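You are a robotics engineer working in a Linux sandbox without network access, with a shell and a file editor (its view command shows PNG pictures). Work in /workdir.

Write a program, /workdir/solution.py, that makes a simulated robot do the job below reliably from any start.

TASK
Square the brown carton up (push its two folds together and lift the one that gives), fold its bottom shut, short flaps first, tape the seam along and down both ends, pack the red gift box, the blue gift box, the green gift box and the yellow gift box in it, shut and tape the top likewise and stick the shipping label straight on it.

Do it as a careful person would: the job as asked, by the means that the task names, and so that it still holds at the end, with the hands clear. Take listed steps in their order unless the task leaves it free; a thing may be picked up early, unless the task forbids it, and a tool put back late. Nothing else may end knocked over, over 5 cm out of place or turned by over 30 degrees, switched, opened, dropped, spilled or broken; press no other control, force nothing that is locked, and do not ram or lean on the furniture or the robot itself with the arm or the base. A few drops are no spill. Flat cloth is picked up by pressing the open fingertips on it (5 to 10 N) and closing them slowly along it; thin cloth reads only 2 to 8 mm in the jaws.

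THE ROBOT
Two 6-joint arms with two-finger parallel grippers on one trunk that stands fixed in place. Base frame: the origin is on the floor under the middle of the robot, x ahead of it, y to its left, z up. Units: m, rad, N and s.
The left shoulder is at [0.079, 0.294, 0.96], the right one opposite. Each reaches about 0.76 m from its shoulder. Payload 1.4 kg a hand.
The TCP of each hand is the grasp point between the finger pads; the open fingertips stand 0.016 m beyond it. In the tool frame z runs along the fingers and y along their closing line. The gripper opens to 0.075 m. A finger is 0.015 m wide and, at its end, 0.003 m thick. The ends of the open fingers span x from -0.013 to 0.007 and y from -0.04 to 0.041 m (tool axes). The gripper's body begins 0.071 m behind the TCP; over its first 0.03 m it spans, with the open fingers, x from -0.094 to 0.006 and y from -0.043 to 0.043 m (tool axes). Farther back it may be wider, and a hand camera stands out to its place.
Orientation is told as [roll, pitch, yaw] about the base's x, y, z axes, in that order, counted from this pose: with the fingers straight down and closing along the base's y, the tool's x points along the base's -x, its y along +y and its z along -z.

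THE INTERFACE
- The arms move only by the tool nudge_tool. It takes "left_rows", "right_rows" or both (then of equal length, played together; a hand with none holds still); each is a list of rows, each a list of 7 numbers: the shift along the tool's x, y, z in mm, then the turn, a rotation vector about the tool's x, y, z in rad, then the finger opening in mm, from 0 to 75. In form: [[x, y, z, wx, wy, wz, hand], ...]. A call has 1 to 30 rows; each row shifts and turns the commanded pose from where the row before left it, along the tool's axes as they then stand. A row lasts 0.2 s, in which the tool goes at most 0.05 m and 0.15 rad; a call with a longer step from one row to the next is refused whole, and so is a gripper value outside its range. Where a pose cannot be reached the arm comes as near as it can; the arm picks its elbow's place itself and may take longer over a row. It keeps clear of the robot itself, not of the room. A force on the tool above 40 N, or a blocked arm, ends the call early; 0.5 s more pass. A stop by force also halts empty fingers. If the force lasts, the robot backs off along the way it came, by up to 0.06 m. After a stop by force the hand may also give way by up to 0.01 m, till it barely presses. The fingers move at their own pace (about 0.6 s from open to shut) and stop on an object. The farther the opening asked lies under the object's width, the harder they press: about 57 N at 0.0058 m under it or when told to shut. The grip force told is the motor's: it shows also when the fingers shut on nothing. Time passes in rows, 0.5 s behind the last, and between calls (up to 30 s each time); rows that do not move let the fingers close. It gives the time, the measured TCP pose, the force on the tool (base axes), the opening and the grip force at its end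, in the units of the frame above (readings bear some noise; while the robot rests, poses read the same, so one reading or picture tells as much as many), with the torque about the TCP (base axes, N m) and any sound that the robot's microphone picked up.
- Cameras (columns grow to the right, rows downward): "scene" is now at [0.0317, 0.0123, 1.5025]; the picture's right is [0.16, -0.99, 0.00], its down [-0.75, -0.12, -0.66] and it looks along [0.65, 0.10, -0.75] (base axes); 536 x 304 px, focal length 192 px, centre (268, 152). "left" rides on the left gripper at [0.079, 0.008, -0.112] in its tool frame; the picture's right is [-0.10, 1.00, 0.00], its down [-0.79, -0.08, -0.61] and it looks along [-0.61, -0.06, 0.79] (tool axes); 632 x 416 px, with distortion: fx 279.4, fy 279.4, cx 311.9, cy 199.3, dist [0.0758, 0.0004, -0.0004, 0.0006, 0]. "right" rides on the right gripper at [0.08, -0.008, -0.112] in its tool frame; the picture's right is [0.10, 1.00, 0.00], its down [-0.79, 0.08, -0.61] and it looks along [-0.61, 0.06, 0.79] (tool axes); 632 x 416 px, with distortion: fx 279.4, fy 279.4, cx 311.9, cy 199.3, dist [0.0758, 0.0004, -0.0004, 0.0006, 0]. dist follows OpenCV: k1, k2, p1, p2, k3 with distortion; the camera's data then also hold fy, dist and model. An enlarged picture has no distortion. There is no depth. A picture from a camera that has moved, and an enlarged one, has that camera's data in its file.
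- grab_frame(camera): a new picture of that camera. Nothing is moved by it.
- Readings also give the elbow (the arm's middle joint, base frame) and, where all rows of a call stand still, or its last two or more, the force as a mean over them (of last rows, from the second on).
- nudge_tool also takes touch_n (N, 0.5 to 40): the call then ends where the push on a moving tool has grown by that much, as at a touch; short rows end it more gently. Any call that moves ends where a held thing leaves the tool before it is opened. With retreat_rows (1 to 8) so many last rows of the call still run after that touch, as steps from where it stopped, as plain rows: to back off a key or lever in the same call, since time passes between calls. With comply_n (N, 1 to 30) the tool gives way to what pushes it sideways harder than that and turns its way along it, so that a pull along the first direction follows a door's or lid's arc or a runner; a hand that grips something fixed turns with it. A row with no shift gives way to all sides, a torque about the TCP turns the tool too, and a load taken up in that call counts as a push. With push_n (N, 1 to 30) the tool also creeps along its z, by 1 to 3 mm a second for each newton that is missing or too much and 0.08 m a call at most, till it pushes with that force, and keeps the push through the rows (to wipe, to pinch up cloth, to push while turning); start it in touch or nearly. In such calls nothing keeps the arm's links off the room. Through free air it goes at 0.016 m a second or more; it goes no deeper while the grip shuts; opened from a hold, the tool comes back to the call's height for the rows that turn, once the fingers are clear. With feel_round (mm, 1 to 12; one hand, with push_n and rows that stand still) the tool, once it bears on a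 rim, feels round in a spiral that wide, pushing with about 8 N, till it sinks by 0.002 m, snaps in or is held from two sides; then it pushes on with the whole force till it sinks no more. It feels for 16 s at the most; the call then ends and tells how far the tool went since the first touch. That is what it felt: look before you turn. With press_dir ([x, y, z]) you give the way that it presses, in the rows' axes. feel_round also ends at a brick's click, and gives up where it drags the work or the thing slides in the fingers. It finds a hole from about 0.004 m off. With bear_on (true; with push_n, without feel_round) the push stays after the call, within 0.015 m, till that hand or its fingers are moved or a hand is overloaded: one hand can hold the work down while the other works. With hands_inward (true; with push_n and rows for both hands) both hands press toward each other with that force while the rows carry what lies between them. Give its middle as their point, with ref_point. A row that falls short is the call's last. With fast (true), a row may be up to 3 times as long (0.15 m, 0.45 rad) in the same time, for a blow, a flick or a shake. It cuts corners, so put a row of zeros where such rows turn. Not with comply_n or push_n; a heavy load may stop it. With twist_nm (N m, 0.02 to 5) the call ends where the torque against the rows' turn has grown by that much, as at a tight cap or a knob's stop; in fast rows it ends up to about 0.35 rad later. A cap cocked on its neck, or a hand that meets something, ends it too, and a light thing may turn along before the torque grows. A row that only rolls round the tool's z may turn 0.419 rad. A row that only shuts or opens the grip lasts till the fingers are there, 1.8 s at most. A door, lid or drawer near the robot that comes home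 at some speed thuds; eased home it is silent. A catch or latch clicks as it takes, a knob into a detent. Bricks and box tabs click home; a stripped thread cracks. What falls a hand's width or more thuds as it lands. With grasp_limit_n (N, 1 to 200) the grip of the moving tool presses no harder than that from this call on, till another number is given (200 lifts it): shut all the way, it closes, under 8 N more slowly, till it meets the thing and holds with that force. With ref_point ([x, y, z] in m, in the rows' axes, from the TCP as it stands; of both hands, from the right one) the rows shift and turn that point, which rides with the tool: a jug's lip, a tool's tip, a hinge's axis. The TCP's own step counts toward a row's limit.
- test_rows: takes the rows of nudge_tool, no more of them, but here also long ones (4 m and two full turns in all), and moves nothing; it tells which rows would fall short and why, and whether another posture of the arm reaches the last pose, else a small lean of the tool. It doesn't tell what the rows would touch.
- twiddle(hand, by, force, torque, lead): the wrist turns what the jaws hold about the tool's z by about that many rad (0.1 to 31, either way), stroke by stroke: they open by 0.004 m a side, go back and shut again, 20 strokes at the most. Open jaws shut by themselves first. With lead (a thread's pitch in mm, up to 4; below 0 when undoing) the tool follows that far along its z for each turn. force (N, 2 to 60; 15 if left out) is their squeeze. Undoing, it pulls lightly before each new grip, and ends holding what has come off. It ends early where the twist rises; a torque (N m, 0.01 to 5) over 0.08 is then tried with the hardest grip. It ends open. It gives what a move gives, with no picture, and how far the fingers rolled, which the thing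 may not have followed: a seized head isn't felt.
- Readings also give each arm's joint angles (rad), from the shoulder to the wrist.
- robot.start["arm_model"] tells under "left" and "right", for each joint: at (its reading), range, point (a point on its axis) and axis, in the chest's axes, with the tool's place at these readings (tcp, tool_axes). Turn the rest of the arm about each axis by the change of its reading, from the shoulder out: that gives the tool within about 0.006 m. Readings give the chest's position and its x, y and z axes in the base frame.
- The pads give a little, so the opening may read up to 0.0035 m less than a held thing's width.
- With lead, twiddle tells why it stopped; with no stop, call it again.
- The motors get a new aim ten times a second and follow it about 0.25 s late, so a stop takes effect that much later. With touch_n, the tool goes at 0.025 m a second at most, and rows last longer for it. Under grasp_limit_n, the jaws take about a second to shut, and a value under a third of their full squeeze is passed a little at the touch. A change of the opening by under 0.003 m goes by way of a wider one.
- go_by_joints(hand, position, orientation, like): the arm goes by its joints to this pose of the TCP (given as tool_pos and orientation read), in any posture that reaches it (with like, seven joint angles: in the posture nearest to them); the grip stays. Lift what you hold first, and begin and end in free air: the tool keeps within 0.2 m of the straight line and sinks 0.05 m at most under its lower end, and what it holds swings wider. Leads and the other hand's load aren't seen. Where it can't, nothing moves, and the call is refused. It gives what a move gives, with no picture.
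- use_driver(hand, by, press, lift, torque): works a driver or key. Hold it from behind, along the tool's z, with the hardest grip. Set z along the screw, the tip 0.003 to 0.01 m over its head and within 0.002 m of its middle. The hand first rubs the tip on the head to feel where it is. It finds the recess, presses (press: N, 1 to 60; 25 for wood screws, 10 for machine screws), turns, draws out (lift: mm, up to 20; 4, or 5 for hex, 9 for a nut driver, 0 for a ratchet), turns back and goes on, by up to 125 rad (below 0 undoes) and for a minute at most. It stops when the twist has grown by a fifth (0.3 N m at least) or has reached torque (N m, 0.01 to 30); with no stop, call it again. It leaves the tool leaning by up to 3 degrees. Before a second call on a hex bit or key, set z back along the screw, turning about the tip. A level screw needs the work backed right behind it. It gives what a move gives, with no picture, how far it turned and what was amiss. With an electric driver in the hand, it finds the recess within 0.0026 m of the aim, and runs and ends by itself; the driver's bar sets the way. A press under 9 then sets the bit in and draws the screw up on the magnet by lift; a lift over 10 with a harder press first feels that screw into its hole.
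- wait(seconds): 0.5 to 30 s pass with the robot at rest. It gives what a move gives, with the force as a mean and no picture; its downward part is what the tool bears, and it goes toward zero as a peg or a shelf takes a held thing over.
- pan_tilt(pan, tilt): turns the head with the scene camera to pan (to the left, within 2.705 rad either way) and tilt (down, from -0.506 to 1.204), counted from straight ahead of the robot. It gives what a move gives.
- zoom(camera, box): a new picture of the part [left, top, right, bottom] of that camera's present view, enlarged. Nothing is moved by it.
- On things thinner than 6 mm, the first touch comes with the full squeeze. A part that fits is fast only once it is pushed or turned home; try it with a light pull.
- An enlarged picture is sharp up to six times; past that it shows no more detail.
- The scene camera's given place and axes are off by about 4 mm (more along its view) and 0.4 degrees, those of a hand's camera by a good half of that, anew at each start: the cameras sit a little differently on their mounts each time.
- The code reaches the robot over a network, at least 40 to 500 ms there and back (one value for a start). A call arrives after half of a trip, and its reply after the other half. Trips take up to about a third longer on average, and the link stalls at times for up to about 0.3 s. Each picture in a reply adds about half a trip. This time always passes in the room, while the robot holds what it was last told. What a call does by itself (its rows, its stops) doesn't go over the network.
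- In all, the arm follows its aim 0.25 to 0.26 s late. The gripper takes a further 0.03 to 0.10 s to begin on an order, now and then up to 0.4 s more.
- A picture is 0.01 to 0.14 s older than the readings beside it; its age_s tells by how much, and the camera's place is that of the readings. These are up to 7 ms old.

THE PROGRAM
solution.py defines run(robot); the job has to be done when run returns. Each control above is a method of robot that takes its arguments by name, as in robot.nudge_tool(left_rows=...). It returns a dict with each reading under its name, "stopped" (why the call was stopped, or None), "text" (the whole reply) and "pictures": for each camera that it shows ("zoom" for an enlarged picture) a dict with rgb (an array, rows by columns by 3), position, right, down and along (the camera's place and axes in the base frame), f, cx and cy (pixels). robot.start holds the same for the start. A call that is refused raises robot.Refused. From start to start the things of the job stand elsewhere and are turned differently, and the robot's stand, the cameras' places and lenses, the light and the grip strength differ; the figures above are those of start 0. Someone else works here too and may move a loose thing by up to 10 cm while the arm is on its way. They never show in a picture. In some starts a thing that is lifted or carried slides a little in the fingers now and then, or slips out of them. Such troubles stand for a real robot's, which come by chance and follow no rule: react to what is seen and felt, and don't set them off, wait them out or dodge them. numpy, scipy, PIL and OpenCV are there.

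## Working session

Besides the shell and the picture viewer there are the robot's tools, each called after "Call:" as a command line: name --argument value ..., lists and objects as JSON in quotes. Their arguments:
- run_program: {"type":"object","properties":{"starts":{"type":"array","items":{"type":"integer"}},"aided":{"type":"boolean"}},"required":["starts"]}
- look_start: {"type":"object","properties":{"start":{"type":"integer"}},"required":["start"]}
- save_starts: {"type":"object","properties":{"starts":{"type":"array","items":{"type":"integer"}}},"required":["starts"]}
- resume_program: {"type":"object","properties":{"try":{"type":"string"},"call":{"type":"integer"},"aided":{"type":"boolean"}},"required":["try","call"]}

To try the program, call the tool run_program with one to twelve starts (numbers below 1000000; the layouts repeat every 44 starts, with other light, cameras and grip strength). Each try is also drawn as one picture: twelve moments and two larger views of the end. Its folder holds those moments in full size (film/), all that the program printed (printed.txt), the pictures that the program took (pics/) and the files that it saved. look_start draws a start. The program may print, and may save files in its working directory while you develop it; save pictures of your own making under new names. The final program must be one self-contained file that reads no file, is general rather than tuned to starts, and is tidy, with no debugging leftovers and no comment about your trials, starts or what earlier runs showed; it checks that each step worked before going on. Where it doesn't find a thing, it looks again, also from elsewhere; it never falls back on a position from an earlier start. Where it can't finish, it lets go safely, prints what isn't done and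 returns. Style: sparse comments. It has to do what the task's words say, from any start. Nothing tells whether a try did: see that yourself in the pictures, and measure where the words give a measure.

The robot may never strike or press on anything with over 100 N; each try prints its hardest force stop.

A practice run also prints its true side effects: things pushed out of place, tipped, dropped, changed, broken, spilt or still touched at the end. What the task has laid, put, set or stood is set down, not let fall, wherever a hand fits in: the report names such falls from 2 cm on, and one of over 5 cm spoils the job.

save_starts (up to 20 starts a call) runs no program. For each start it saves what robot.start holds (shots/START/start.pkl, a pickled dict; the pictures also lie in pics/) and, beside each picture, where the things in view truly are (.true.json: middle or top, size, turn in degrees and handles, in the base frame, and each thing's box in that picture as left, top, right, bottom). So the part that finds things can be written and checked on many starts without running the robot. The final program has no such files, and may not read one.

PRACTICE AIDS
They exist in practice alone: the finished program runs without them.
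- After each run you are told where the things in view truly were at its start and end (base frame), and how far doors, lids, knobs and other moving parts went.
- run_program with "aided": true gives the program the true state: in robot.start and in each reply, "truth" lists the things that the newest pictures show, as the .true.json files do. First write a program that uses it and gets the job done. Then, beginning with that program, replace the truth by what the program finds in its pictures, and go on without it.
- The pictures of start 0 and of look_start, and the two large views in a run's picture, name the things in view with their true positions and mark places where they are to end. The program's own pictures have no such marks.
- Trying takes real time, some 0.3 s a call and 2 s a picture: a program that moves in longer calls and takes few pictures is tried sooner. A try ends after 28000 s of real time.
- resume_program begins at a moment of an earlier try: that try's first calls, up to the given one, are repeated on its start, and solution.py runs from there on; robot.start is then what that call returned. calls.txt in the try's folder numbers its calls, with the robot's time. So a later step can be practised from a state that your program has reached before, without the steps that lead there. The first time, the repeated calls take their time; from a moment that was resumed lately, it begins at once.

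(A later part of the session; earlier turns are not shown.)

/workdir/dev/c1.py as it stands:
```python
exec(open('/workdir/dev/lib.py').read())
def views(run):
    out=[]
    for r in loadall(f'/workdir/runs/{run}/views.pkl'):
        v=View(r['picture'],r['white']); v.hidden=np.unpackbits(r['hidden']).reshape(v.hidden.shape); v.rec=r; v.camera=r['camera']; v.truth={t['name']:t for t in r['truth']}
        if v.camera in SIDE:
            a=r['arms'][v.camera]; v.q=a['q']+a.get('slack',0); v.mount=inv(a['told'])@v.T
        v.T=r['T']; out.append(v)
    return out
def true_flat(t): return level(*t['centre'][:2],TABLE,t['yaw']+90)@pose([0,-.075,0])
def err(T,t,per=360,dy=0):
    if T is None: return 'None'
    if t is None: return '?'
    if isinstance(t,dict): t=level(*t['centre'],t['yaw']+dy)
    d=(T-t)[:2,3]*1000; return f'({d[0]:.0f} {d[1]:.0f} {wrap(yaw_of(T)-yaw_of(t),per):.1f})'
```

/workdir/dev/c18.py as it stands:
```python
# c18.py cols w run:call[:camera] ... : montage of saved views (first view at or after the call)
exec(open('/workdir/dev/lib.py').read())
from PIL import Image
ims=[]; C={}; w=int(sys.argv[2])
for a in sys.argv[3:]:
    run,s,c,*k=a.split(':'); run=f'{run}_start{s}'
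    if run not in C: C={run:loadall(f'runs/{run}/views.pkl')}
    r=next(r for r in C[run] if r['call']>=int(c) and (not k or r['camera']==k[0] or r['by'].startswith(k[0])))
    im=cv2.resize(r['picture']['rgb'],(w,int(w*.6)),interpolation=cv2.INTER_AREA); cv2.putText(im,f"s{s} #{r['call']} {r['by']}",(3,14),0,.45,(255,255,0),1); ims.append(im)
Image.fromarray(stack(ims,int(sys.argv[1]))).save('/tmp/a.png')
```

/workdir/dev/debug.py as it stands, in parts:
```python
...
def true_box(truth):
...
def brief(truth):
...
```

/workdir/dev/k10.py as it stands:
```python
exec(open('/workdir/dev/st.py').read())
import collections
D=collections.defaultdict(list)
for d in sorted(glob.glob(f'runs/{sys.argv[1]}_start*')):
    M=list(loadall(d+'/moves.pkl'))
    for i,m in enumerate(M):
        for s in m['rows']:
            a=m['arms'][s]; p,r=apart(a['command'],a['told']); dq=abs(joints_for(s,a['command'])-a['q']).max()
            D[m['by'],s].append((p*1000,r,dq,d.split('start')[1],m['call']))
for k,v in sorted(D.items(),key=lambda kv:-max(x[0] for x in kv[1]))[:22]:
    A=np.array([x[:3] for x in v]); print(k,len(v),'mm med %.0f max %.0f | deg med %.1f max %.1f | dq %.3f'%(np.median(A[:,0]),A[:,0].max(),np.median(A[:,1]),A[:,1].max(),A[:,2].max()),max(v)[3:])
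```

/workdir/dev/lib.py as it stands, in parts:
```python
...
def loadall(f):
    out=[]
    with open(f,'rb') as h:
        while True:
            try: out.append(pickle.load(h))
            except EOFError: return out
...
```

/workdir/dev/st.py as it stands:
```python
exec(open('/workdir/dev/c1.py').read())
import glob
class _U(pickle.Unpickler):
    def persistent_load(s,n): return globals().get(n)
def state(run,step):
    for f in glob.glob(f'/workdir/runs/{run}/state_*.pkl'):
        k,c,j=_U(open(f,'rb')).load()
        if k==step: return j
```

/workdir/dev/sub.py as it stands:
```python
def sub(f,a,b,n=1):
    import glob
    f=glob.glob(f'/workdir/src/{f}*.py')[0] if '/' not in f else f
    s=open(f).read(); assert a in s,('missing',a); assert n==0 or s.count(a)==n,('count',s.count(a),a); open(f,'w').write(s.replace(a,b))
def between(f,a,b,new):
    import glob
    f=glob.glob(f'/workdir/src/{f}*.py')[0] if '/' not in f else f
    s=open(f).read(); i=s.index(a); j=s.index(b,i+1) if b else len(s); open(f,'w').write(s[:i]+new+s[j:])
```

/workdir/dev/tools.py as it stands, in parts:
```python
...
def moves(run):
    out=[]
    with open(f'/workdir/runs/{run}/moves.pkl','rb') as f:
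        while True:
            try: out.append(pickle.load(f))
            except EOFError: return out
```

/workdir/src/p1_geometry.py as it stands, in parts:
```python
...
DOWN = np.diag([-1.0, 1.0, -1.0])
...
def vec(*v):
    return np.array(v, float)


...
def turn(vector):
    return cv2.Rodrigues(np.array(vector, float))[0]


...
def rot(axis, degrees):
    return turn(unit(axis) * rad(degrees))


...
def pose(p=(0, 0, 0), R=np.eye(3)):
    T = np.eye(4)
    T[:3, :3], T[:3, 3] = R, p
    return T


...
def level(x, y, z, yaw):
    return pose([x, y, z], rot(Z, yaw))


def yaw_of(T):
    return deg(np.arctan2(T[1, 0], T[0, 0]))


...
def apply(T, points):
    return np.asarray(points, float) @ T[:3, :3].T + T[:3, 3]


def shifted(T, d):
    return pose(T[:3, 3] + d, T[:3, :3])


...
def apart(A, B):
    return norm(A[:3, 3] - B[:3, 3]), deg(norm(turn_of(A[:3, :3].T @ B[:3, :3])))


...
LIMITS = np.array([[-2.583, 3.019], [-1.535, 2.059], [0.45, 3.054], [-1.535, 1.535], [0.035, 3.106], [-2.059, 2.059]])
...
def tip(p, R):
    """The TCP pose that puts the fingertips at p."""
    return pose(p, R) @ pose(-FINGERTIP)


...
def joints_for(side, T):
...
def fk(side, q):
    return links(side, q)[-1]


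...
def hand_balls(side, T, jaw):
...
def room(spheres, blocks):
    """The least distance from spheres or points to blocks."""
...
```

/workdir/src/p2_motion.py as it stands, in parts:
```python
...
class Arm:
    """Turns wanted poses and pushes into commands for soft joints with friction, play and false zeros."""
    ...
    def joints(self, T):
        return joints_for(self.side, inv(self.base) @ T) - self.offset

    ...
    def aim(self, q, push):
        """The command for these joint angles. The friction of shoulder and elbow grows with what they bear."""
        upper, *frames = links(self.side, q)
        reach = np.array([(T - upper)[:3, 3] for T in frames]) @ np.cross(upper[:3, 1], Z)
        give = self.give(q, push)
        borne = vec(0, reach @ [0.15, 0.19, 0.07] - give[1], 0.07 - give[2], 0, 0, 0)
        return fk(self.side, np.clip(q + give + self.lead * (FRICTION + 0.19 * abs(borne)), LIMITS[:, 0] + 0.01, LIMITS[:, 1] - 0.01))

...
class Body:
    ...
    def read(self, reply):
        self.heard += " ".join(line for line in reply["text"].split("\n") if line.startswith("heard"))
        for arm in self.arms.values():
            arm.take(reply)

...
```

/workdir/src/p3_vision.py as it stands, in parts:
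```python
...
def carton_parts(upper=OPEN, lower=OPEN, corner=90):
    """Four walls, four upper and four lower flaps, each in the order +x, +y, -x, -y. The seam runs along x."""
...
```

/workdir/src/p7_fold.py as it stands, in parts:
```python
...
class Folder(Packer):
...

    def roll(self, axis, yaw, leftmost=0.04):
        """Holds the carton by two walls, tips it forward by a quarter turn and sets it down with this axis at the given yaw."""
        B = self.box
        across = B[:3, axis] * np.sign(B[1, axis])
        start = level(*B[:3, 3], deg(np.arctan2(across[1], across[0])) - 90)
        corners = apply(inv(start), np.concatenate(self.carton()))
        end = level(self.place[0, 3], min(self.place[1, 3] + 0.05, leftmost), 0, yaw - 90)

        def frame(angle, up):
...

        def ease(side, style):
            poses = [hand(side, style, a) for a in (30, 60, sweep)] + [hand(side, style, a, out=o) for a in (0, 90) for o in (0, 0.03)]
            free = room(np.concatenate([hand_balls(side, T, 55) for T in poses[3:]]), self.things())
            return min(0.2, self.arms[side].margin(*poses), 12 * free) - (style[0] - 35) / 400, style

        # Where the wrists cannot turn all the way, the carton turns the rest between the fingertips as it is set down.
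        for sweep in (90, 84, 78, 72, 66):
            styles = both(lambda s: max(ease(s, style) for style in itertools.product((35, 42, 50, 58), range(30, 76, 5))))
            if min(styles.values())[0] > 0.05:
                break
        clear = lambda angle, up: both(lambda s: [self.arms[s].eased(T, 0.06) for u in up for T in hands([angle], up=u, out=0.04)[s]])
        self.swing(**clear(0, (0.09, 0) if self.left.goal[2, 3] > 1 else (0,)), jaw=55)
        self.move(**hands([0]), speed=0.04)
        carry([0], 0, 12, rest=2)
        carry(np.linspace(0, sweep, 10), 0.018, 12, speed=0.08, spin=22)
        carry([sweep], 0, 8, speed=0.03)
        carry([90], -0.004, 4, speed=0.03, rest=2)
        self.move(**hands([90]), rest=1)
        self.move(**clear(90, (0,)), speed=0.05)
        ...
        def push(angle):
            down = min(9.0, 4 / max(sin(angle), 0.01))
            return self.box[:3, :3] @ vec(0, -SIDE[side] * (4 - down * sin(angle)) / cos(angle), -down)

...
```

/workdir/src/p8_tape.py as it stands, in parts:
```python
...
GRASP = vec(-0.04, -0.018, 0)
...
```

```bash
cd /workdir; cat > dev/k16.py <<'EOF'
exec(open('/workdir/dev/st.py').read())
for run,calls in (('053_start10',(268,310)),('053_start15',(284,579)),('053_start17',(312,)),('052_start16',(259,)),('052_start17',(614,579))):
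    for m in loadall(f'runs/{run}/moves.pkl'):
        if m['call'] in calls:
            a=Arm.__new__(Arm); a.__dict__.update(m['arms']['left'])
            o=[]
            for F in (abs(a.push[2]),15,18):
                c=a.aim(a.joints(a.goal),a.push*F/abs(a.push[2])); p,r=apart(c,a.told); o.append(f'{F:.0f}N: {p*1000:.0f}mm {r:.1f}deg dq{np.round((joints_for("left",c)-a.q)*1000).astype(int)}')
            print(run,m['call'],*o,sep=' | ')
EOF
python3 dev/k16.py; python3 dev/k10.py 052 | head -8
```

```text
053_start10 | 268 | 18N: 127mm 24.9deg dq[-11 100  82 250   7 -12] | 15N: 104mm 20.3deg dq[ -9  82  65 203   8 -11] | 18N: 127mm 24.9deg dq[-11 100  82 250   7 -12]
053_start10 | 310 | 13N: 87mm 16.8deg dq[ 10  90  66 129  40  15] | 15N: 98mm 19.4deg dq[ 11  99  75 156  44  17] | 18N: 117mm 23.6deg dq[ 14 113  92 196  51  19]
053_start15 | 284 | 18N: 131mm 26.8deg dq[-12  84  76 302 -20 -19] | 15N: 111mm 22.5deg dq[ -9  70  65 253 -20 -16] | 18N: 131mm 26.8deg dq[-12  84  76 302 -20 -19]
053_start15 | 579 | 13N: 95mm 16.6deg dq[ 11  89  79 113  32  19] | 15N: 108mm 19.3deg dq[ 13  98  87 143  35  21] | 18N: 129mm 23.7deg dq[ 15 112 104 187  41  23]
053_start17 | 312 | 18N: 128mm 25.1deg dq[-11  93  86 256   3  -8] | 15N: 104mm 20.3deg dq[ -9  75  69 209   1  -5] | 18N: 128mm 25.1deg dq[-11  93  86 256   3  -8]
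052_start16 | 259 | 13N: 94mm 18.0deg dq[ -7  70  61 182  -7  -6] | 15N: 107mm 20.5deg dq[ -9  79  68 209  -6  -7] | 18N: 127mm 24.6deg dq[-12  94  83 250  -6  -9]
052_start17 | 579 | 13N: 92mm 16.4deg dq[  9  94  68 115  40  13] | 15N: 104mm 18.9deg dq[ 10 103  76 142  46  14] | 18N: 124mm 23.0deg dq[ 13 117  92 183  54  16]
052_start17 | 614 | 13N: 93mm 16.7deg dq[ -9  86  60 140 -19 -16] | 15N: 106mm 19.4deg dq[-10  95  66 171 -18 -17] | 18N: 128mm 23.6deg dq[-13 110  78 218 -16 -20]
('bear_down:1551', 'left') 31 mm med 86 max 100 | deg med 15.8 max 18.5 | dq 0.182 ('17', 240)
('raise_fold:1196', 'right') 4 mm med 84 max 87 | deg med 18.1 max 18.5 | dq 0.316 ('17', 154)
('hold_shut:1382', 'left') 9 mm med 79 max 85 | deg med 14.2 max 15.1 | dq 0.136 ('17', 222)
('roll:1262', 'left') 10 mm med 48 max 72 | deg med 11.7 max 13.6 | dq 0.164 ('13', 308)
('fold_long_flap:1350', 'right') 7 mm med 63 max 69 | deg med 8.4 max 10.4 | dq 0.138 ('16', 221)
('raise_fold:1198', 'right') 12 mm med 22 max 68 | deg med 2.7 max 11.5 | dq 0.199 ('16', 170)
('tape_top:1610', 'left') 9 mm med 10 max 66 | deg med 1.3 max 15.8 | dq 0.211 ('16', 311)
('tape_top:1611', 'left') 9 mm med 55 max 60 | deg med 8.9 max 13.6 | dq 0.190 ('17', 667)
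```

```bash
cd /workdir; sed -n '/== 7/,/FAILED/p' runs/053_start6/notes.txt | cut -c1-170; for s in 17 10; do sed -n '/== 15/,/FAILED/p' runs/053_start$s/notes.txt | cut -c1-190; done; sed -n '/== 15/,/== 16/p' runs/052_start17/notes.txt | cut -c1-190 | head -8;  grep -n -m3 "t\[[-0-9]* [-0-9]* [-0-9]* [1-9][0-9]\]" runs/053_start17/notes.txt | cut -c1-170; grep -n -m3 "t\[[-0-9]* [-0-9]* [-0-9]* [1-9][0-9]\]" runs/053_start10/notes.txt | cut -c1-170
```

```text
== 7 tape the bottom @192 460s
   found tape gun (601 -502 769) 17
FAILED tape the bottom Trouble('the right hand cannot reach its work') tape_seam:1637 take_gun:1449 hop:430 swing:422 move:377
== 15 fold the top's short flaps @506 1016s
 #507 park:891 l(345 361 1163) e(0 1 -1) F(0 -1 2) w75 B(408 58 787) y90 t0 w90 t[-1 -1 -1 13]
   box True (407 58 787) 90 c90 (-0 2 0 13) | B(408 58 787) y90 t0 w90 t[-1 -1 -1 13]
 #509 crease_short_flaps:1328 l(403 234 881) e(-3 4 -4) F(-3 -1 0) w0 r(408 -116 881) e(-0 -2 -3) F(-3 -0 -0) w0 B(408 58 788) y90 t0 w90 b[90 90 - -] t[-1 -1 -1 13]
 #511 crease_short_flaps:1330 l(404 191 882) e(-3 1 -2) F(3 2 -1) w0 r(404 -75 883) e(-4 -1 -1) F(-3 0 -1) w0 B(408 58 788) y90 t0 w90 b[90 90 - -] t[-1 -1 -1 13]
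 #512 crease_short_flaps:1331 l(407 168 869) e(1 33 -3) F(-0 10 4) w0 r(405 -55 863) e(-2 -36 -9) F(-4 -12 5) w0 B(408 58 788) y90 t0 w90 b[90 90 - -] t[2 2 -1 13]
   > stopped in row 13 (left hand): the force on the tool passed its limit at 41 N (the readings are from after the stop); the commanded pose is now the measured one
FAILED fold the top's short flaps Trouble('a move was stopped (stopped in row 13 (left hand): the force on the tool passed its limit at 41 N (the readings are from after the stop); the comma
== 15 fold the top's short flaps @458 948s
 #459 park:891 l(347 359 1163) e(2 -1 -2) F(2 0 2) w75 B(414 40 787) y98 t0 w91
   box True (403 39 787) 98 c89 (-0 5 -0 15) | B(414 40 787) y98 t0 w91
 #461 crease_short_flaps:1328 l(378 211 879) e(-1 2 -5) F(-2 0 0) w0 r(424 -133 878) e(-3 -2 -6) F(-4 -0 -1) w0 B(414 40 788) y98 t0 w91 b[90 90 - -] t[-1 -1 -1 15]
 #463 crease_short_flaps:1330 l(384 168 882) e(-1 -1 -3) F(4 1 -1) w0 r(419 -93 880) e(-3 -1 -5) F(4 -0 0) w0 B(414 40 788) y98 t0 w91 b[90 90 - -] t[-1 -1 -1 15]
 #464 crease_short_flaps:1331 l(389 151 863) e(-3 36 -10) F(-8 15 6) w0 r(421 -72 864) e(7 -35 -9) F(-5 -11 4) w0 B(415 39 788) y97 t0 w91 b[90 90 - -] t[2 3 -1 15]
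   > stopped in row 11 (left hand): the force on the tool passed its limit at 40 N (the readings are from after the stop); the commanded pose is now the measured one
FAILED fold the top's short flaps Trouble('a move was stopped (stopped in row 11 (left hand): the force on the tool passed its limit at 40 N (the readings are from after the stop); the comma
== 15 fold the top's short flaps @447 869s
 #448 park:883 l(346 360 1163) e(1 0 -1) F(2 -0 2) w75 B(391 53 787) y92 t0 w90
   box True (391 53 787) 92 c89 (1 -5 2 -1) | B(391 53 787) y92 t0 w90
 #450 crease_short_flaps:1320 l(382 227 881) e(-2 2 -3) F(-2 -1 0) w0 r(399 -118 880) e(1 1 -4) F(-3 -0 -1) w0 B(391 52 788) y92 t0 w90 b[90 90 - -]
 #452 crease_short_flaps:1322 l(382 185 883) e(-3 0 -2) F(3 2 0) w0 r(396 -76 884) e(0 2 -0) F(-1 0 -0) w0 B(391 52 788) y92 t0 w90 b[90 90 - -]
 #453 crease_short_flaps:1323 l(384 139 875) e(-4 9 3) F(-3 4 4) w0 r(392 -29 871) e(-1 -5 -1) F(-4 -5 2) w0 B(391 53 788) y92 t0 w90 b[90 90 - -] t[36 30 -1 -1]
 #455 crease_short_flaps:1324 l(396 108 806) e(8 -11 7) F(-2 0 3) w0 r(394 -4 806) e(1 9 8) F(-2 -0 2) w0 B(391 52 787) y92 t0 w90 b[90 90 - 90] t[120 123 - -1]
 #456 crease_short_flaps:1325 l(386 123 863) e(-2 -0 -3) F(4 -1 -0) w0 r(394 -16 864) e(1 1 -2) F(3 2 0) w0 B(391 53 787) y92 t0 w90 b[90 90 - -] t[71 74 -1 -1]
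336: #394 roll:1269 l(464 98 854) e(22 33 0) F(0 8 3) w55 r(435 -109 850) e(-3 -11 -3) F(-5 -9 5) w55 B(423 13 856) y20 t90 w90 b[90 90 90 90] t[- - 0 15]
337: #395 roll:1270 l(459 85 854) e(18 20 0) F(1 17 2) w55 r(432 -87 859) e(-6 11 5) F(-5 -17 3) w55 B(417 5 860) y19 t88 w90 b[90 90 90 90] t[1 - - 34]
338: #396 roll:1271 l(392 70 795) e(-9 11 -22) F(-8 13 -4) w55 r(444 -91 826) e(4 7 10) F(1 -13 3) w55 B(425 -7 842) y19 t19 w90 b[90 90 90 90] t[1 - - 28]
292: #349 roll:1269 l(469 95 856) e(20 26 2) F(1 7 2) w55 r(440 -103 846) e(-2 -9 -8) F(-5 -8 4) w55 B(421 11 855) y29 t91 w91 b[90 90 90 90] t[2 - - 20]
293: #350 roll:1270 l(460 80 853) e(11 11 -0) F(0 18 2) w55 r(436 -88 848) e(-7 6 -5) F(-4 -18 2) w55 B(414 0 854) y30 t89 w91 b[90 90 90 90] t[1 - - 40]
294: #351 roll:1271 l(410 63 826) e(7 -6 10) F(-9 14 1) w55 r(446 -87 811) e(5 2 -6) F(-1 -14 -2) w55 B(436 -9 863) y14 t43 w91 b[90 90 90 90] t[1 - - 47]
```

```bash
cd /workdir; for r in 053_start17 053_start15; do sed -n '/== 9/,/== 10/p' runs/$r/notes.txt | sed 's/ w55//g; s/ b\[[-0-9 ]*\]//' | cut -c1-150 | sed -n '2,3p;9,22p'; echo; done; cat dev/k6.py | head -30; grep -h "red tape gun middle" -o runs/053_start6/*.txt | head -2; python3 - <<'EOF'
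import json,glob
for s in range(20):
    for f in glob.glob(f'/workdir/shots/{s}/pics/*.true.json'):
        T=json.load(open(f)); T=T if isinstance(T,list) else T.get('things',T)
        g=[t for t in T if 'gun' in t['name']]
        if g: print(s,g[0]['centre'][:2],g[0].get('yaw'),end='; '); break
EOF
```

```text
 #384 roll:1268 l(330 103 856) e(-2 6 -5) F(1 -0 1) r(379 -134 856) e(-7 -0 -5) F(1 -1 2) B(358 -17 861) y14 t180 w90
 #385 roll:1269 l(340 75 861) e(-0 14 0) F(-5 11 7) r(386 -115 859) e(9 -17 -2) F(2 -11 3) B(370 -28 861) y22 t180 w90
 #391 roll:1275 l(408 98 851) e(-2 0 -3) F(4 -1 1) r(430 -139 852) e(-1 -1 -1) F(-6 1 -0) B(437 -8 859) y-1 t90 w90
   box True (440 -16 854) 0 c93 (90 90 90 90) | B(437 -8 859) y-1 t90 w90
 #393 roll:1268 l(436 102 844) e(-6 0 -9) F(1 -0 2) r(430 -138 841) e(-7 -3 -13) F(0 -0 2) B(400 9 853) y25 t90 w90
 #394 roll:1269 l(464 98 854) e(22 33 0) F(0 8 3) r(435 -109 850) e(-3 -11 -3) F(-5 -9 5) B(423 13 856) y20 t90 w90 t[- - 0 15]
 #395 roll:1270 l(459 85 854) e(18 20 0) F(1 17 2) r(432 -87 859) e(-6 11 5) F(-5 -17 3) B(417 5 860) y19 t88 w90 t[1 - - 34]
 #396 roll:1271 l(392 70 795) e(-9 11 -22) F(-8 13 -4) r(444 -91 826) e(4 7 10) F(1 -13 3) B(425 -7 842) y19 t19 w90 t[1 - - 28]
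 #397 roll:1272 l(387 70 779) e(-14 10 -20) F(-3 9 -3) r(443 -93 808) e(2 6 10) F(5 -9 4) B(421 -8 826) y19 t20 w90 t[1 - - 28]
 #398 roll:1273 l(387 69 768) e(-12 10 -15) F(-1 6 -1) r(447 -94 795) e(6 4 12) F(-2 -5 4) B(424 -9 813) y19 t20 w90 t[1 - - 28]
 #399 roll:1274 l(386 70 768) e(-12 11 -19) F(0 2 -4) r(450 -101 794) e(9 -2 7) F(2 -2 2) B(423 -10 811) y19 t20 w90 t[- - 0 28]
 #400 roll:1275 l(386 95 783) e(-4 0 -4) F(3 -0 -2) r(448 -136 785) e(-2 -2 -2) F(-4 -1 1) B(415 15 791) y15 t3 w90 t[- - 0 15]
   box True (416 13 787) -164 c89 (90 90 90 90) | B(417 12 789) y16 t1 w90 t[- - 1 15]
 #402 park:891 l(346 359 1164) e(1 -1 -1) F(1 1 1) r(345 -359 1165) e(-1 1 -0) F(1 -1 3) B(417 14 788) y16 t0 t[- - 1 15]
   box True (416 13 787) 15 c91 (0 2 2 0) | B(417 14 788) y16 t0 t[- - 1 15]
== 10 turn it across @404 801s

 #349 roll:1268 l(327 104 856) e(-3 5 -5) F(1 -0 3) r(375 -134 855) e(-5 -1 -6) F(-1 -2 2) B(364 -15 861) y13 t180 w91
 #350 roll:1269 l(337 77 859) e(-1 14 -2) F(-5 13 8) r(386 -117 860) e(13 -21 -1) F(2 -12 2) B(375 -24 861) y23 t180 w91
 #356 roll:1275 l(404 98 851) e(-5 -0 -3) F(5 -1 -1) r(428 -137 850) e(-2 1 -4) F(-4 0 -0) B(450 -11 860) y1 t90 w91
   box True (445 -21 854) 0 c93 (90 90 90 90) | B(450 -11 860) y1 t90 w91
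 #358 roll:1268 l(439 98 844) e(-6 1 -10) F(1 -1 2) r(440 -144 839) e(-6 -4 -14) F(1 -1 2) B(405 2 853) y17 t90 w91
 #359 roll:1269 l(455 82 851) e(10 21 -2) F(-1 13 5) r(450 -127 852) e(4 -24 -1) F(-5 -12 6) B(403 2 854) y2 t90 w91 t[- - 1 3]
 #360 roll:1270 l(454 77 854) e(9 17 0) F(1 28 4) r(449 -123 854) e(3 -21 0) F(-4 -31 8) w54 B(404 2 854) y2 t90 w91 t[- - 2 7]
 #361 roll:1271 l(408 66 815) e(6 7 -2) F(-10 19 -3) r(450 -94 827) e(8 6 11) F(-0 -19 2) B(432 -2 882) y15 t9 w91 t[- - 3 5]
 #362 roll:1272 l(403 66 798) e(1 7 -0) F(-2 14 -2) r(446 -95 809) e(5 4 11) F(4 -12 4) B(429 -2 865) y15 t8 w91 t[- - 3 5]
 #363 roll:1273 l(396 70 777) e(-3 11 -6) F(-2 10 -0) r(446 -109 785) e(5 -10 1) F(2 -9 2) B(425 -3 841) y15 t6 w91 t[- - 3 5]
 #364 roll:1274 l(395 72 774) e(-4 14 -13) F(-0 5 -4) r(447 -117 781) e(6 -18 -6) F(3 -5 -1) B(423 -4 837) y14 t5 w91 t[- - 3 3]
 #365 roll:1275 l(387 94 784) e(-2 -0 -3) F(2 0 -2) r(447 -137 784) e(-4 -2 -4) F(-5 0 -0) B(419 13 788) y13 t0 w91
   box True (410 11 787) -167 c90 (90 90 90 90) | B(419 14 788) y13 t0 w91
 #367 park:891 l(348 359 1168) e(2 -1 3) F(0 -0 1) r(345 -361 1162) e(0 -1 -2) F(1 -0 3) B(419 14 788) y12 t1
   box True (410 12 787) 13 c90 (0 1 -1 3) | B(419 14 788) y12 t1
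== 10 turn it across @369 839s

# k6.py run call... : clearance of the hands to the true carton parts and to each other
import sys; A=sys.argv[1:]
exec(open('/workdir/dev/c1.py').read())
src=open('/workdir/dev/debug.py').read(); exec(src[src.index('def true_box'):src.index('class Spy')])
M=loadall(f'/workdir/runs/{A[0]}/moves.pkl')
for m in M:
    if str(m['call']) not in A[1:]: continue
    B=true_box(m['truth']); T={t['name'].replace('brown carton ',''):t for t in m['truth']}
    ang=lambda e:vec(*[T.get(f'{n} {e} flap',{'now':0})['now'] for n in ('right','front','left','back')])
    P=apply(B,carton_parts(ang('top'),ang('bottom'))); S={}
    for s in SIDE:
        a=Arm.__new__(Arm); a.__dict__.update(m['arms'][s]); S[s]=hand_balls(s,a.at,a.width)
        d=np.array([[room(b[None],[p]) for p in P] for b in S[s]])
        o=[f'b{i}/p{d[i].argmin()}:{d[i].min()*1000:.0f}' for i in np.argsort(d.min(1))[:6] if d[i].min()<.008]
        if o: print(m['call'],s,'tilt',round(deg(np.arccos(-a.at[2,2]))),*o)
    g=gap(S['left'],S['right'])
    if g<.02: print('  hands',round(g*1000))
2 [0.384, -0.381] 10.0; 4 [0.44, -0.559] -8.0; 7 [0.417, -0.368] 11.0; 8 [0.434, -0.381] 10.0; 15 [0.484, -0.481] 10.0; 16 [0.493, -0.259] 25.0; 18 [0.518, -0.532] -3.0; 
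```

```bash
cd /workdir; cat > dev/k17.py <<'EOF'
# k17.py run call : clearance of the commanded path of a call to the true carton before it
import sys; A=sys.argv[1:]
exec(open('/workdir/dev/c1.py').read())
src=open('/workdir/dev/debug.py').read(); exec(src[src.index('def true_box'):src.index('class Spy')])
M=list(loadall(f'/workdir/runs/{A[0]}/moves.pkl'))
for p,m in zip(M,M[1:]):
    if str(m['call']) not in A[1:]: continue
    B=true_box(p['truth']); T={t['name'].replace('brown carton ',''):t for t in p['truth']}
    ang=lambda e,d:vec(*[T.get(f'{n} {e} flap',{'now':d})['now'] for n in ('right','front','left','back')])
    P=apply(B,carton_parts(ang('top',0),ang('bottom',90)))
    for s,rows in m['rows'].items():
        a=Arm.__new__(Arm); a.__dict__.update(p['arms'][s]); C=a.command; o=[]
        for r in rows:
            C=C@pose(np.divide(r[:3],1000),turn(np.array(r[3:6]))); H=a.base@fk(s,joints_for(s,C)+a.offset)
            d=np.array([[room(b[None],[q]) for q in P] for b in hand_balls(s,H,r[6])]); i=d.min(1).argmin(); o.append(f'{d.min()*1000:.0f}b{i}')
        print(m['call'],s,*o)
    print('   ',brief(p['truth']),'->',brief(m['truth']))
EOF
python3 dev/k17.py 053_start17 392;  python3 dev/k17.py 053_start15 357; sed -n '/^def hand_balls/,/^def arm_balls/p' src/p1_geometry.py; for r in runs/05[0-2]*; do grep -q "== 10" $r/notes.txt && (echo -n "$r "; sed -n '/== 9/,/== 10/p' $r/notes.txt | grep " roll:" | grep -o "B([-0-9 ]*) y[-0-9]*" | sed -n '2p;3p;9p;10p;12p' | sed 's/ [0-9]*)/)/' | tr '\n' ' '; echo); done
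```

```text
def hand_balls(side, T, jaw):
    runs = [((-44, 0, -110, 34), (-44, 0, -200, 36), 4), ((-5, 0, -150, 9), (70, 8 * SIDE[side], -125, 9), 6),
            ((88, 8 * SIDE[side], -122, 16),) * 2 + (1,), ((-12, 0, -86, 20), (-76, 0, -86, 20), 3)]
    for s in (-1, 1):
        y = s * jaw / 2
        runs += [((2, y + 2 * s, 11, 5), (-6, y + 13 * s, -62, 14), 6), ((-9, y + 2 * s, 11, 5), (-62, y + 9 * s, -62, 12), 7),
                 ((-12, 27 * s, -86, 20), (-76, 27 * s, -86, 20), 3)]
    return balls(T, *runs)


def arm_balls(side, T, jaw):
runs/051_start0 B(401 -21) y23 B(401 -22) y23 B(426 -17) y3 B(431 -10) y-0 B(428 -17) y15 
runs/051_start11 B(404 -11) y23 B(401 -9) y25 B(380 54) y1 B(386 61) y-3 B(380 45) y17 
runs/051_start13 B(369 -24) y25 B(367 -22) y27 B(406 16) y-0 B(408 20) y-2 B(401 4) y14 
runs/051_start16 B(373 -35) y24 B(373 -32) y25 B(412 38) y4 B(413 34) y3 B(405 41) y16 
runs/051_start17 B(393 -33) y25 B(391 -31) y26 B(425 -10) y1 B(433 0) y-3 B(424 -15) y15 
runs/051_start18 B(406 -13) y17 B(407 -14) y17 B(418 -24) y5 B(425 -15) y2 B(422 -25) y16 
runs/051_start2 B(415 -21) y24 B(412 -18) y26 B(427 30) y4 B(427 30) y4 B(418 39) y14 
runs/051_start3 B(411 -11) y22 B(408 -8) y23 B(426 -23) y4 B(430 -19) y1 B(418 -15) y16 
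runs/051_start4 B(399 -15) y17 B(400 -17) y17 B(412 -24) y4 B(414 -22) y3 B(412 -24) y16 
runs/051_start5 B(400 -15) y17 B(400 -17) y18 B(421 -14) y4 B(428 -8) y1 B(426 -7) y17 
runs/051_start7 B(405 -18) y25 B(405 -17) y25 B(433 35) y4 B(434 36) y3 B(429 39) y15 
runs/051_start8 B(412 -21) y23 B(410 -20) y23 B(423 32) y3 B(427 34) y2 B(422 36) y16 
runs/052_start13 B(388 -24) y26 B(385 -23) y27 B(403 14) y2 B(407 11) y1 B(404 3) y13 
runs/052_start17 B(391 -14) y16 B(391 -14) y16 B(426 -18) y4 B(426 -16) y4 B(428 -18) y14 
runs/052_start4 B(402 -17) y17 B(403 -19) y17 B(414 -27) y4 B(422 -20) y1 B(415 -24) y17 
```

```bash
cd /workdir; python3 dev/k17.py 053_start17 393 394 385;  python3 dev/k17.py 053_start15 358; sed -n '/== 9/,/== 10/p' runs/053_start15/notes.txt | sed 's/ w55//g; s/ b\[[-0-9 ]*\]//' | cut -c1-150 | sed -n '4,8p'; rm -f /tmp/a.png; python3 dev/c18.py 3 420 053:15:357 053:17:392 052:17:300:find_box; sed -n '/def find_box/,/def confirm_box/p' src/p5_job.py
```

```text
385 left 9b29 -1b29 -9b29 -14b29 -14b29
385 right 26b36 20b36 14b36 7b36 -0b36
358 left 24b13 26b45 27b45 28b36 28b36 28b36 28b36 28b36 28b36 28b36 28b36 28b36 28b36 29b36 29b36 29b36 29b36 29b36 29b20 29b20 29b20 29b20 29b20 28b20 28b20 28b20
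358 right 45b20 42b20 40b20 40b20 38b26 35b26 33b26 31b26 29b26 28b26 27b26 25b29 24b29 22b29 21b29 20b29 19b29 18b29 17b29 18b29 18b29 18b29 19b29 19b29 19b29 19b29
 #351 roll:1270 l(332 66 855) e(-6 3 -6) F(-9 28 9) r(385 -113 863) e(13 -17 2) F(7 -25 0) B(370 -17 866) y28 t176 w91
 #352 roll:1271 l(432 53 881) e(19 -8 10) F(-4 16 2) r(427 -102 874) e(0 -1 3) F(-4 -14 -0) B(456 -22 872) y-3 t95 w91 t[- -0 -0 2]
 #353 roll:1272 l(425 54 872) e(12 -7 18) F(5 12 10) r(426 -103 867) e(-1 -2 13) F(1 -10 6) B(450 -22 866) y-2 t91 w91
 #354 roll:1273 l(425 55 870) e(12 -6 20) F(3 9 9) r(426 -103 863) e(-1 -2 13) F(2 -8 6) B(450 -22 866) y-1 t91 w91
 #355 roll:1274 l(422 61 868) e(9 0 14) F(3 6 4) r(427 -104 863) e(-0 -3 9) F(-2 -4 1) B(450 -22 866) y-1 t91 w91
    def find_box(self, hands_free=True):
        look = lambda border: carton_in(self.eyes.zoom(np.concatenate(self.carton()), border), self.box, self.upper, self.lower)
        found = look(0.03) or look(0.13)
        if found is None and hands_free:
            found = self.find("carton", lambda view: carton_in(view, self.box, self.upper, self.lower), "card", self.box[2, 3], 0.27)
        if found is not None:
            self.box, self.corner, flaps = found
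            self.upper = np.where(self.upper < 60, flaps, self.upper)
        return found is not None

    def confirm_box(self):Traceback (most recent call last):
  File "/workdir/dev/k17.py", line 17, in <module>
    print('   ',brief(p['truth']),'->',brief(m['truth']))
                ~~~~~^^^^^^^^^^^^
  File "<string>", line 17, in brief
NameError: name 'fm' is not defined. Did you mean: 'fk'?
Traceback (most recent call last):
  File "/workdir/dev/k17.py", line 17, in <module>
    print('   ',brief(p['truth']),'->',brief(m['truth']))
                ~~~~~^^^^^^^^^^^^
  File "<string>", line 17, in brief
NameError: name 'fm' is not defined. Did you mean: 'fk'?
```

View /tmp/a.png

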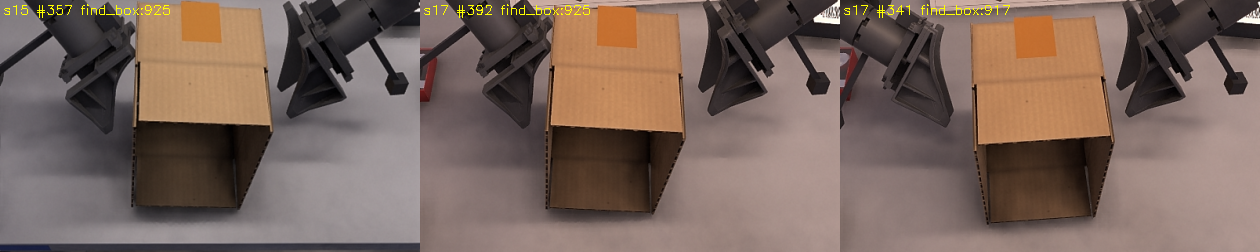

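```bash
cd /workdir; sed -i "s/^M=list/fm=lambda v,k=1000:np.round(np.array(v)*k).astype(int)\nM=list/" dev/k17.py; sed -n '/== 9/,/== 10/p' runs/052_start17/notes.txt | sed 's/ w55//g; s/ b\[[-0-9 ]*\]//' | cut -c1-150 | sed -n '2,12p'; ls runs/053_start15/pics | awk -F_ '{print $1}' | uniq | tr '\n' ' ' | cut -c1-900
```

```text
 #333 roll:1260 l(357 103 852) e(-4 2 -9) F(1 1 2) r(419 -126 855) e(-3 2 -6) F(0 -1 1) B(390 -12 861) y16 t180 w90
 #334 roll:1261 l(371 66 859) e(0 0 -2) F(-2 2 1) r(412 -91 858) e(-1 1 -3) F(1 -1 2) B(391 -14 861) y16 t180 w90
 #335 roll:1262 l(372 63 862) e(2 -2 1) F(-4 13 1) r(409 -88 859) e(-4 4 -2) F(3 -11 3) B(391 -14 861) y16 t180 w90
 #336 roll:1263 l(411 56 862) e(-2 -5 -9) F(-7 10 -0) r(428 -94 868) e(1 7 -3) F(-3 -10 -1) B(429 -19 867) y4 t92 w90
 #337 roll:1264 l(408 58 849) e(-5 -4 -4) F(-0 7 1) r(426 -95 855) e(-1 6 1) F(1 -7 2) B(425 -18 854) y4 t90 w90
 #338 roll:1265 l(408 59 848) e(-5 -3 -2) F(-1 5 2) r(427 -96 854) e(-0 6 4) F(2 -4 4) B(425 -18 854) y4 t90 w90
 #339 roll:1266 l(409 61 849) e(-4 -1 -5) F(-3 1 -1) r(426 -97 854) e(-1 4 1) F(-0 -1 -0) B(426 -18 854) y4 t90 w90
 #340 roll:1267 l(405 96 849) e(-5 -2 -5) F(-4 -2 1) r(430 -136 852) e(-0 2 -2) F(-5 1 0) B(426 -18 854) y4 t90 w90
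   box True (426 -16 853) 0 c91 (90 90 90 90) | B(426 -18 854) y4 t90 w90
 #342 roll:1260 l(408 105 841) e(-8 3 -13) F(0 0 2) r(432 -134 842) e(-5 0 -12) F(1 -1 2) B(426 -18 854) y4 t90 w90
 #343 roll:1261 l(419 66 852) e(-1 0 -2) F(-2 2 0) r(435 -96 853) e(2 1 -0) F(-1 -1 2) B(426 -16 854) y4 t90 w90
000 003 004 005 008 010 013 015 018 020 023 025 028 030 033 035 038 040 043 045 048 050 053 056 058 059 061 062 064 065 066 068 069 071 072 074 075 076 080 095 102 104 120 122 135 144 165 176 180 182 191 195 204 208 222 233 235 237 247 248 270 285 286 287 288 296 306 307 309 319 320 341 342 348 349 360 361 392 402 412 414 417 425 428 429 431 439 450 451 453 454 456 457 459 466 477 478 480 488 499 500 502 510 521 523 531 534 543 547 559 570 572 574 583 584 608 609 615 616 626 627 661 663 664 673 674 693 694 695 
```

```bash
cd /workdir; cat > dev/k18.py <<'EOF'
# roll feasibility by box place
exec(open('/workdir/dev/st.py').read())
import inspect,textwrap
src=open('/workdir/src/p7_fold.py').read(); src=src[src.index('    def roll('):src.index('        clear = lambda angle')]
src=re.sub(r'itertools.product\(\(.*?\), range\(.*?\)\)','itertools.product(LEANS,SWINGS)',src)
exec(textwrap.dedent(src)+'    return sweep,styles\n')
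LEANS=eval(sys.argv[1]); SWINGS=eval(sys.argv[2])
j=state('053_start15',9)
for a in j.arms.values(): a.offset[:]=0; a.base=np.eye(4)
for yaw in (8,16,24):
    o=[]
    for x in (.34,.36,.38,.40):
        j.box=level(x,-.02,.861,yaw); sw,st=roll(j,1,95)
        o.append(f'x{x} s{sw} '+' '.join(f'{v[0]:.2f}{v[1]}' for v in st.values()).replace(', ','/'))
    print(yaw,*o,sep=' | ',flush=True)
EOF
python3 dev/k18.py "(35,42,50,58)" "range(30,76,5)" > /tmp/b1.txt & python3 dev/k18.py "(20,27,35,40)" "range(10,76,5)" > /tmp/b2.txt; wait; cat /tmp/b1.txt /tmp/b2.txt
```

```text
8 | x0.34 s84 0.12(58/55) 0.11(35/60) | x0.36 s90 0.12(35/45) 0.11(35/65) | x0.38 s90 0.16(35/45) 0.11(35/65) | x0.4 s90 0.20(35/50) 0.11(35/65)
16 | x0.34 s90 0.10(58/65) 0.11(35/65) | x0.36 s90 0.14(58/70) 0.18(35/70) | x0.38 s90 0.14(58/70) 0.20(35/70) | x0.4 s90 0.16(35/50) 0.20(35/70)
24 | x0.34 s90 0.09(42/50) 0.18(42/70) | x0.36 s90 0.15(50/60) 0.18(42/70) | x0.38 s90 0.16(50/65) 0.18(42/70) | x0.4 s90 0.18(42/55) 0.18(42/75)
8 | x0.34 s90 0.18(20/30) 0.13(20/65) | x0.36 s90 0.20(20/35) 0.14(27/65) | x0.38 s90 0.23(20/45) 0.19(20/70) | x0.4 s90 0.24(20/45) 0.24(20/70)
16 | x0.34 s90 0.06(20/25) 0.15(27/70) | x0.36 s90 0.13(20/30) 0.18(35/70) | x0.38 s90 0.18(20/30) 0.21(27/75) | x0.4 s90 0.22(20/40) 0.21(27/75)
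24 | x0.34 s90 0.06(40/50) 0.18(40/70) | x0.36 s90 0.10(40/50) 0.17(40/70) | x0.38 s90 0.14(40/50) 0.19(40/75) | x0.4 s90 0.18(40/50) 0.19(40/75)
```

```bash
cd /workdir; cat > /tmp/e.py <<'EOF'
exec(open('/workdir/dev/sub.py').read())
sub('p7','(style[0] - 35) / 400','abs(style[0] - 35) / 150')
sub('p7','itertools.product((35, 42, 50, 58), range(30, 76, 5))','itertools.product((28, 35, 40), range(30, 76, 5))')
EOF
python3 /tmp/e.py; python3 dev/k18.py "(28,35,40)" "range(30,76,5)" > /tmp/b1.txt & cat > dev/k19.py <<'EOF'
exec(open('/workdir/dev/st.py').read())
j=state('053_start6',7); print(np.round(j.gun[:3,3],3),yaw_of(j.gun),np.round(j.home[:3,3],3))
for r in loadall('runs/053_start6/views.pkl'):
    g=[t for t in r['truth'] if 'gun' in t['name']]
    if g: last=g[0]
print(last['centre'],last['yaw'])
a=j.right
for lean in (2,7,12,17,22,27,32,40):
    H=tip(GRASP - 0.02 * Z, rot(Y, -lean) @ DOWN); o=[]
    for up in (0,.08,.1):
        q=a.joints(shifted(j.gun@H,up*Z)); m=np.r_[q-LIMITS[:,0],LIMITS[:,1]-q]; o.append(f'{m.min():.2f}@{m.argmin()}')
    print(lean,*o)
EOF
python3 dev/k19.py; wait; cat /tmp/b1.txt; for r in runs/05[13]*; do grep -m1 "found tape gun" $r/notes.txt | sed "s/.*gun/${r##*start}/" | tr '\n' ' '; grep -m1 "   hold" $r/notes.txt | awk '{print "L"$NF}'; done | tr '\n' ';'
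```

```text
[ 0.601 -0.502  0.769] 17.116518490892656 [ 0.601 -0.502  0.769]
8 | x0.34 s84 0.11(35/40) 0.11(35/60) | x0.36 s90 0.12(35/45) 0.11(35/65) | x0.38 s90 0.16(35/45) 0.11(35/65) | x0.4 s90 0.20(35/50) 0.11(35/65)
16 | x0.34 s84 0.05(35/40) 0.20(35/65) | x0.36 s90 0.07(35/45) 0.18(35/70) | x0.38 s90 0.13(35/45) 0.20(35/70) | x0.4 s90 0.16(35/50) 0.20(35/70)
24 | x0.34 s84 0.06(40/45) 0.16(40/70) | x0.36 s90 0.08(40/50) 0.15(40/70) | x0.38 s90 0.12(35/45) 0.17(40/75) | x0.4 s90 0.16(40/50) 0.17(40/75)
0 (554 -456 769) 3 L22;11 (338 -365 769) 2 L6;13 (354 -451 769) 28 L24;16 (491 -262 769) 25 L23;17 (438 -528 769) 2 L20;18 (520 -524 769) -3 L20;2 (381 -379 769) 10 L20;3 (531 -485 769) 10 L22;4 (447 -555 769) -8 L21;5 (519 -528 769) 10 L23;7 (411 -368 769) 11 L20;8 (435 -374 769) 10 L21;1 (486 -476 769) 11 L19;10 (433 -426 769) -5 L22;12 (527 -467 769) 1 L20;14 (470 -456 769) 2 L21;15 (476 -481 769) 11 L21;16 (491 -262 769) 25 L23;17 (438 -528 769) 2 L20;19 (458 -430 769) 10 L21;6 (601 -502 769) 17 9 (486 -428 769) 10 L21;Traceback (most recent call last):
  File "/workdir/dev/k19.py", line 6, in <module>
    print(last['centre'],last['yaw'])
          ^^^^
NameError: name 'last' is not defined. Did you mean: 'list'?
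```

```bash
cd /workdir; sed -i "s/^print(last.*/print({t['name'] for r in loadall('runs\/053_start6\/views.pkl') for t in r['truth'] if 'carton' not in t['name']})/" dev/k19.py; python3 dev/k19.py; rm -f /tmp/a.png; python3 dev/c18.py 2 560 053:6:193 053:6:2
```

```text
[ 0.601 -0.502  0.769] 17.116518490892656 [ 0.601 -0.502  0.769]
{'yellow gift box', 'blue gift box', 'leaflet', 'shipping label', 'label feeder', 'green gift box', 'red gift box'}
2 -0.22@2 -0.22@2 -0.22@2
7 -0.22@2 -0.22@2 -0.22@2
12 -0.22@2 -0.22@2 -0.22@2
17 -0.22@2 -0.22@2 -0.22@2
22 0.19@2 -0.22@2 -0.22@2
27 0.43@2 0.26@2 0.17@2
32 0.60@2 0.48@2 0.42@2
40 0.81@2 0.73@2 0.69@2
```

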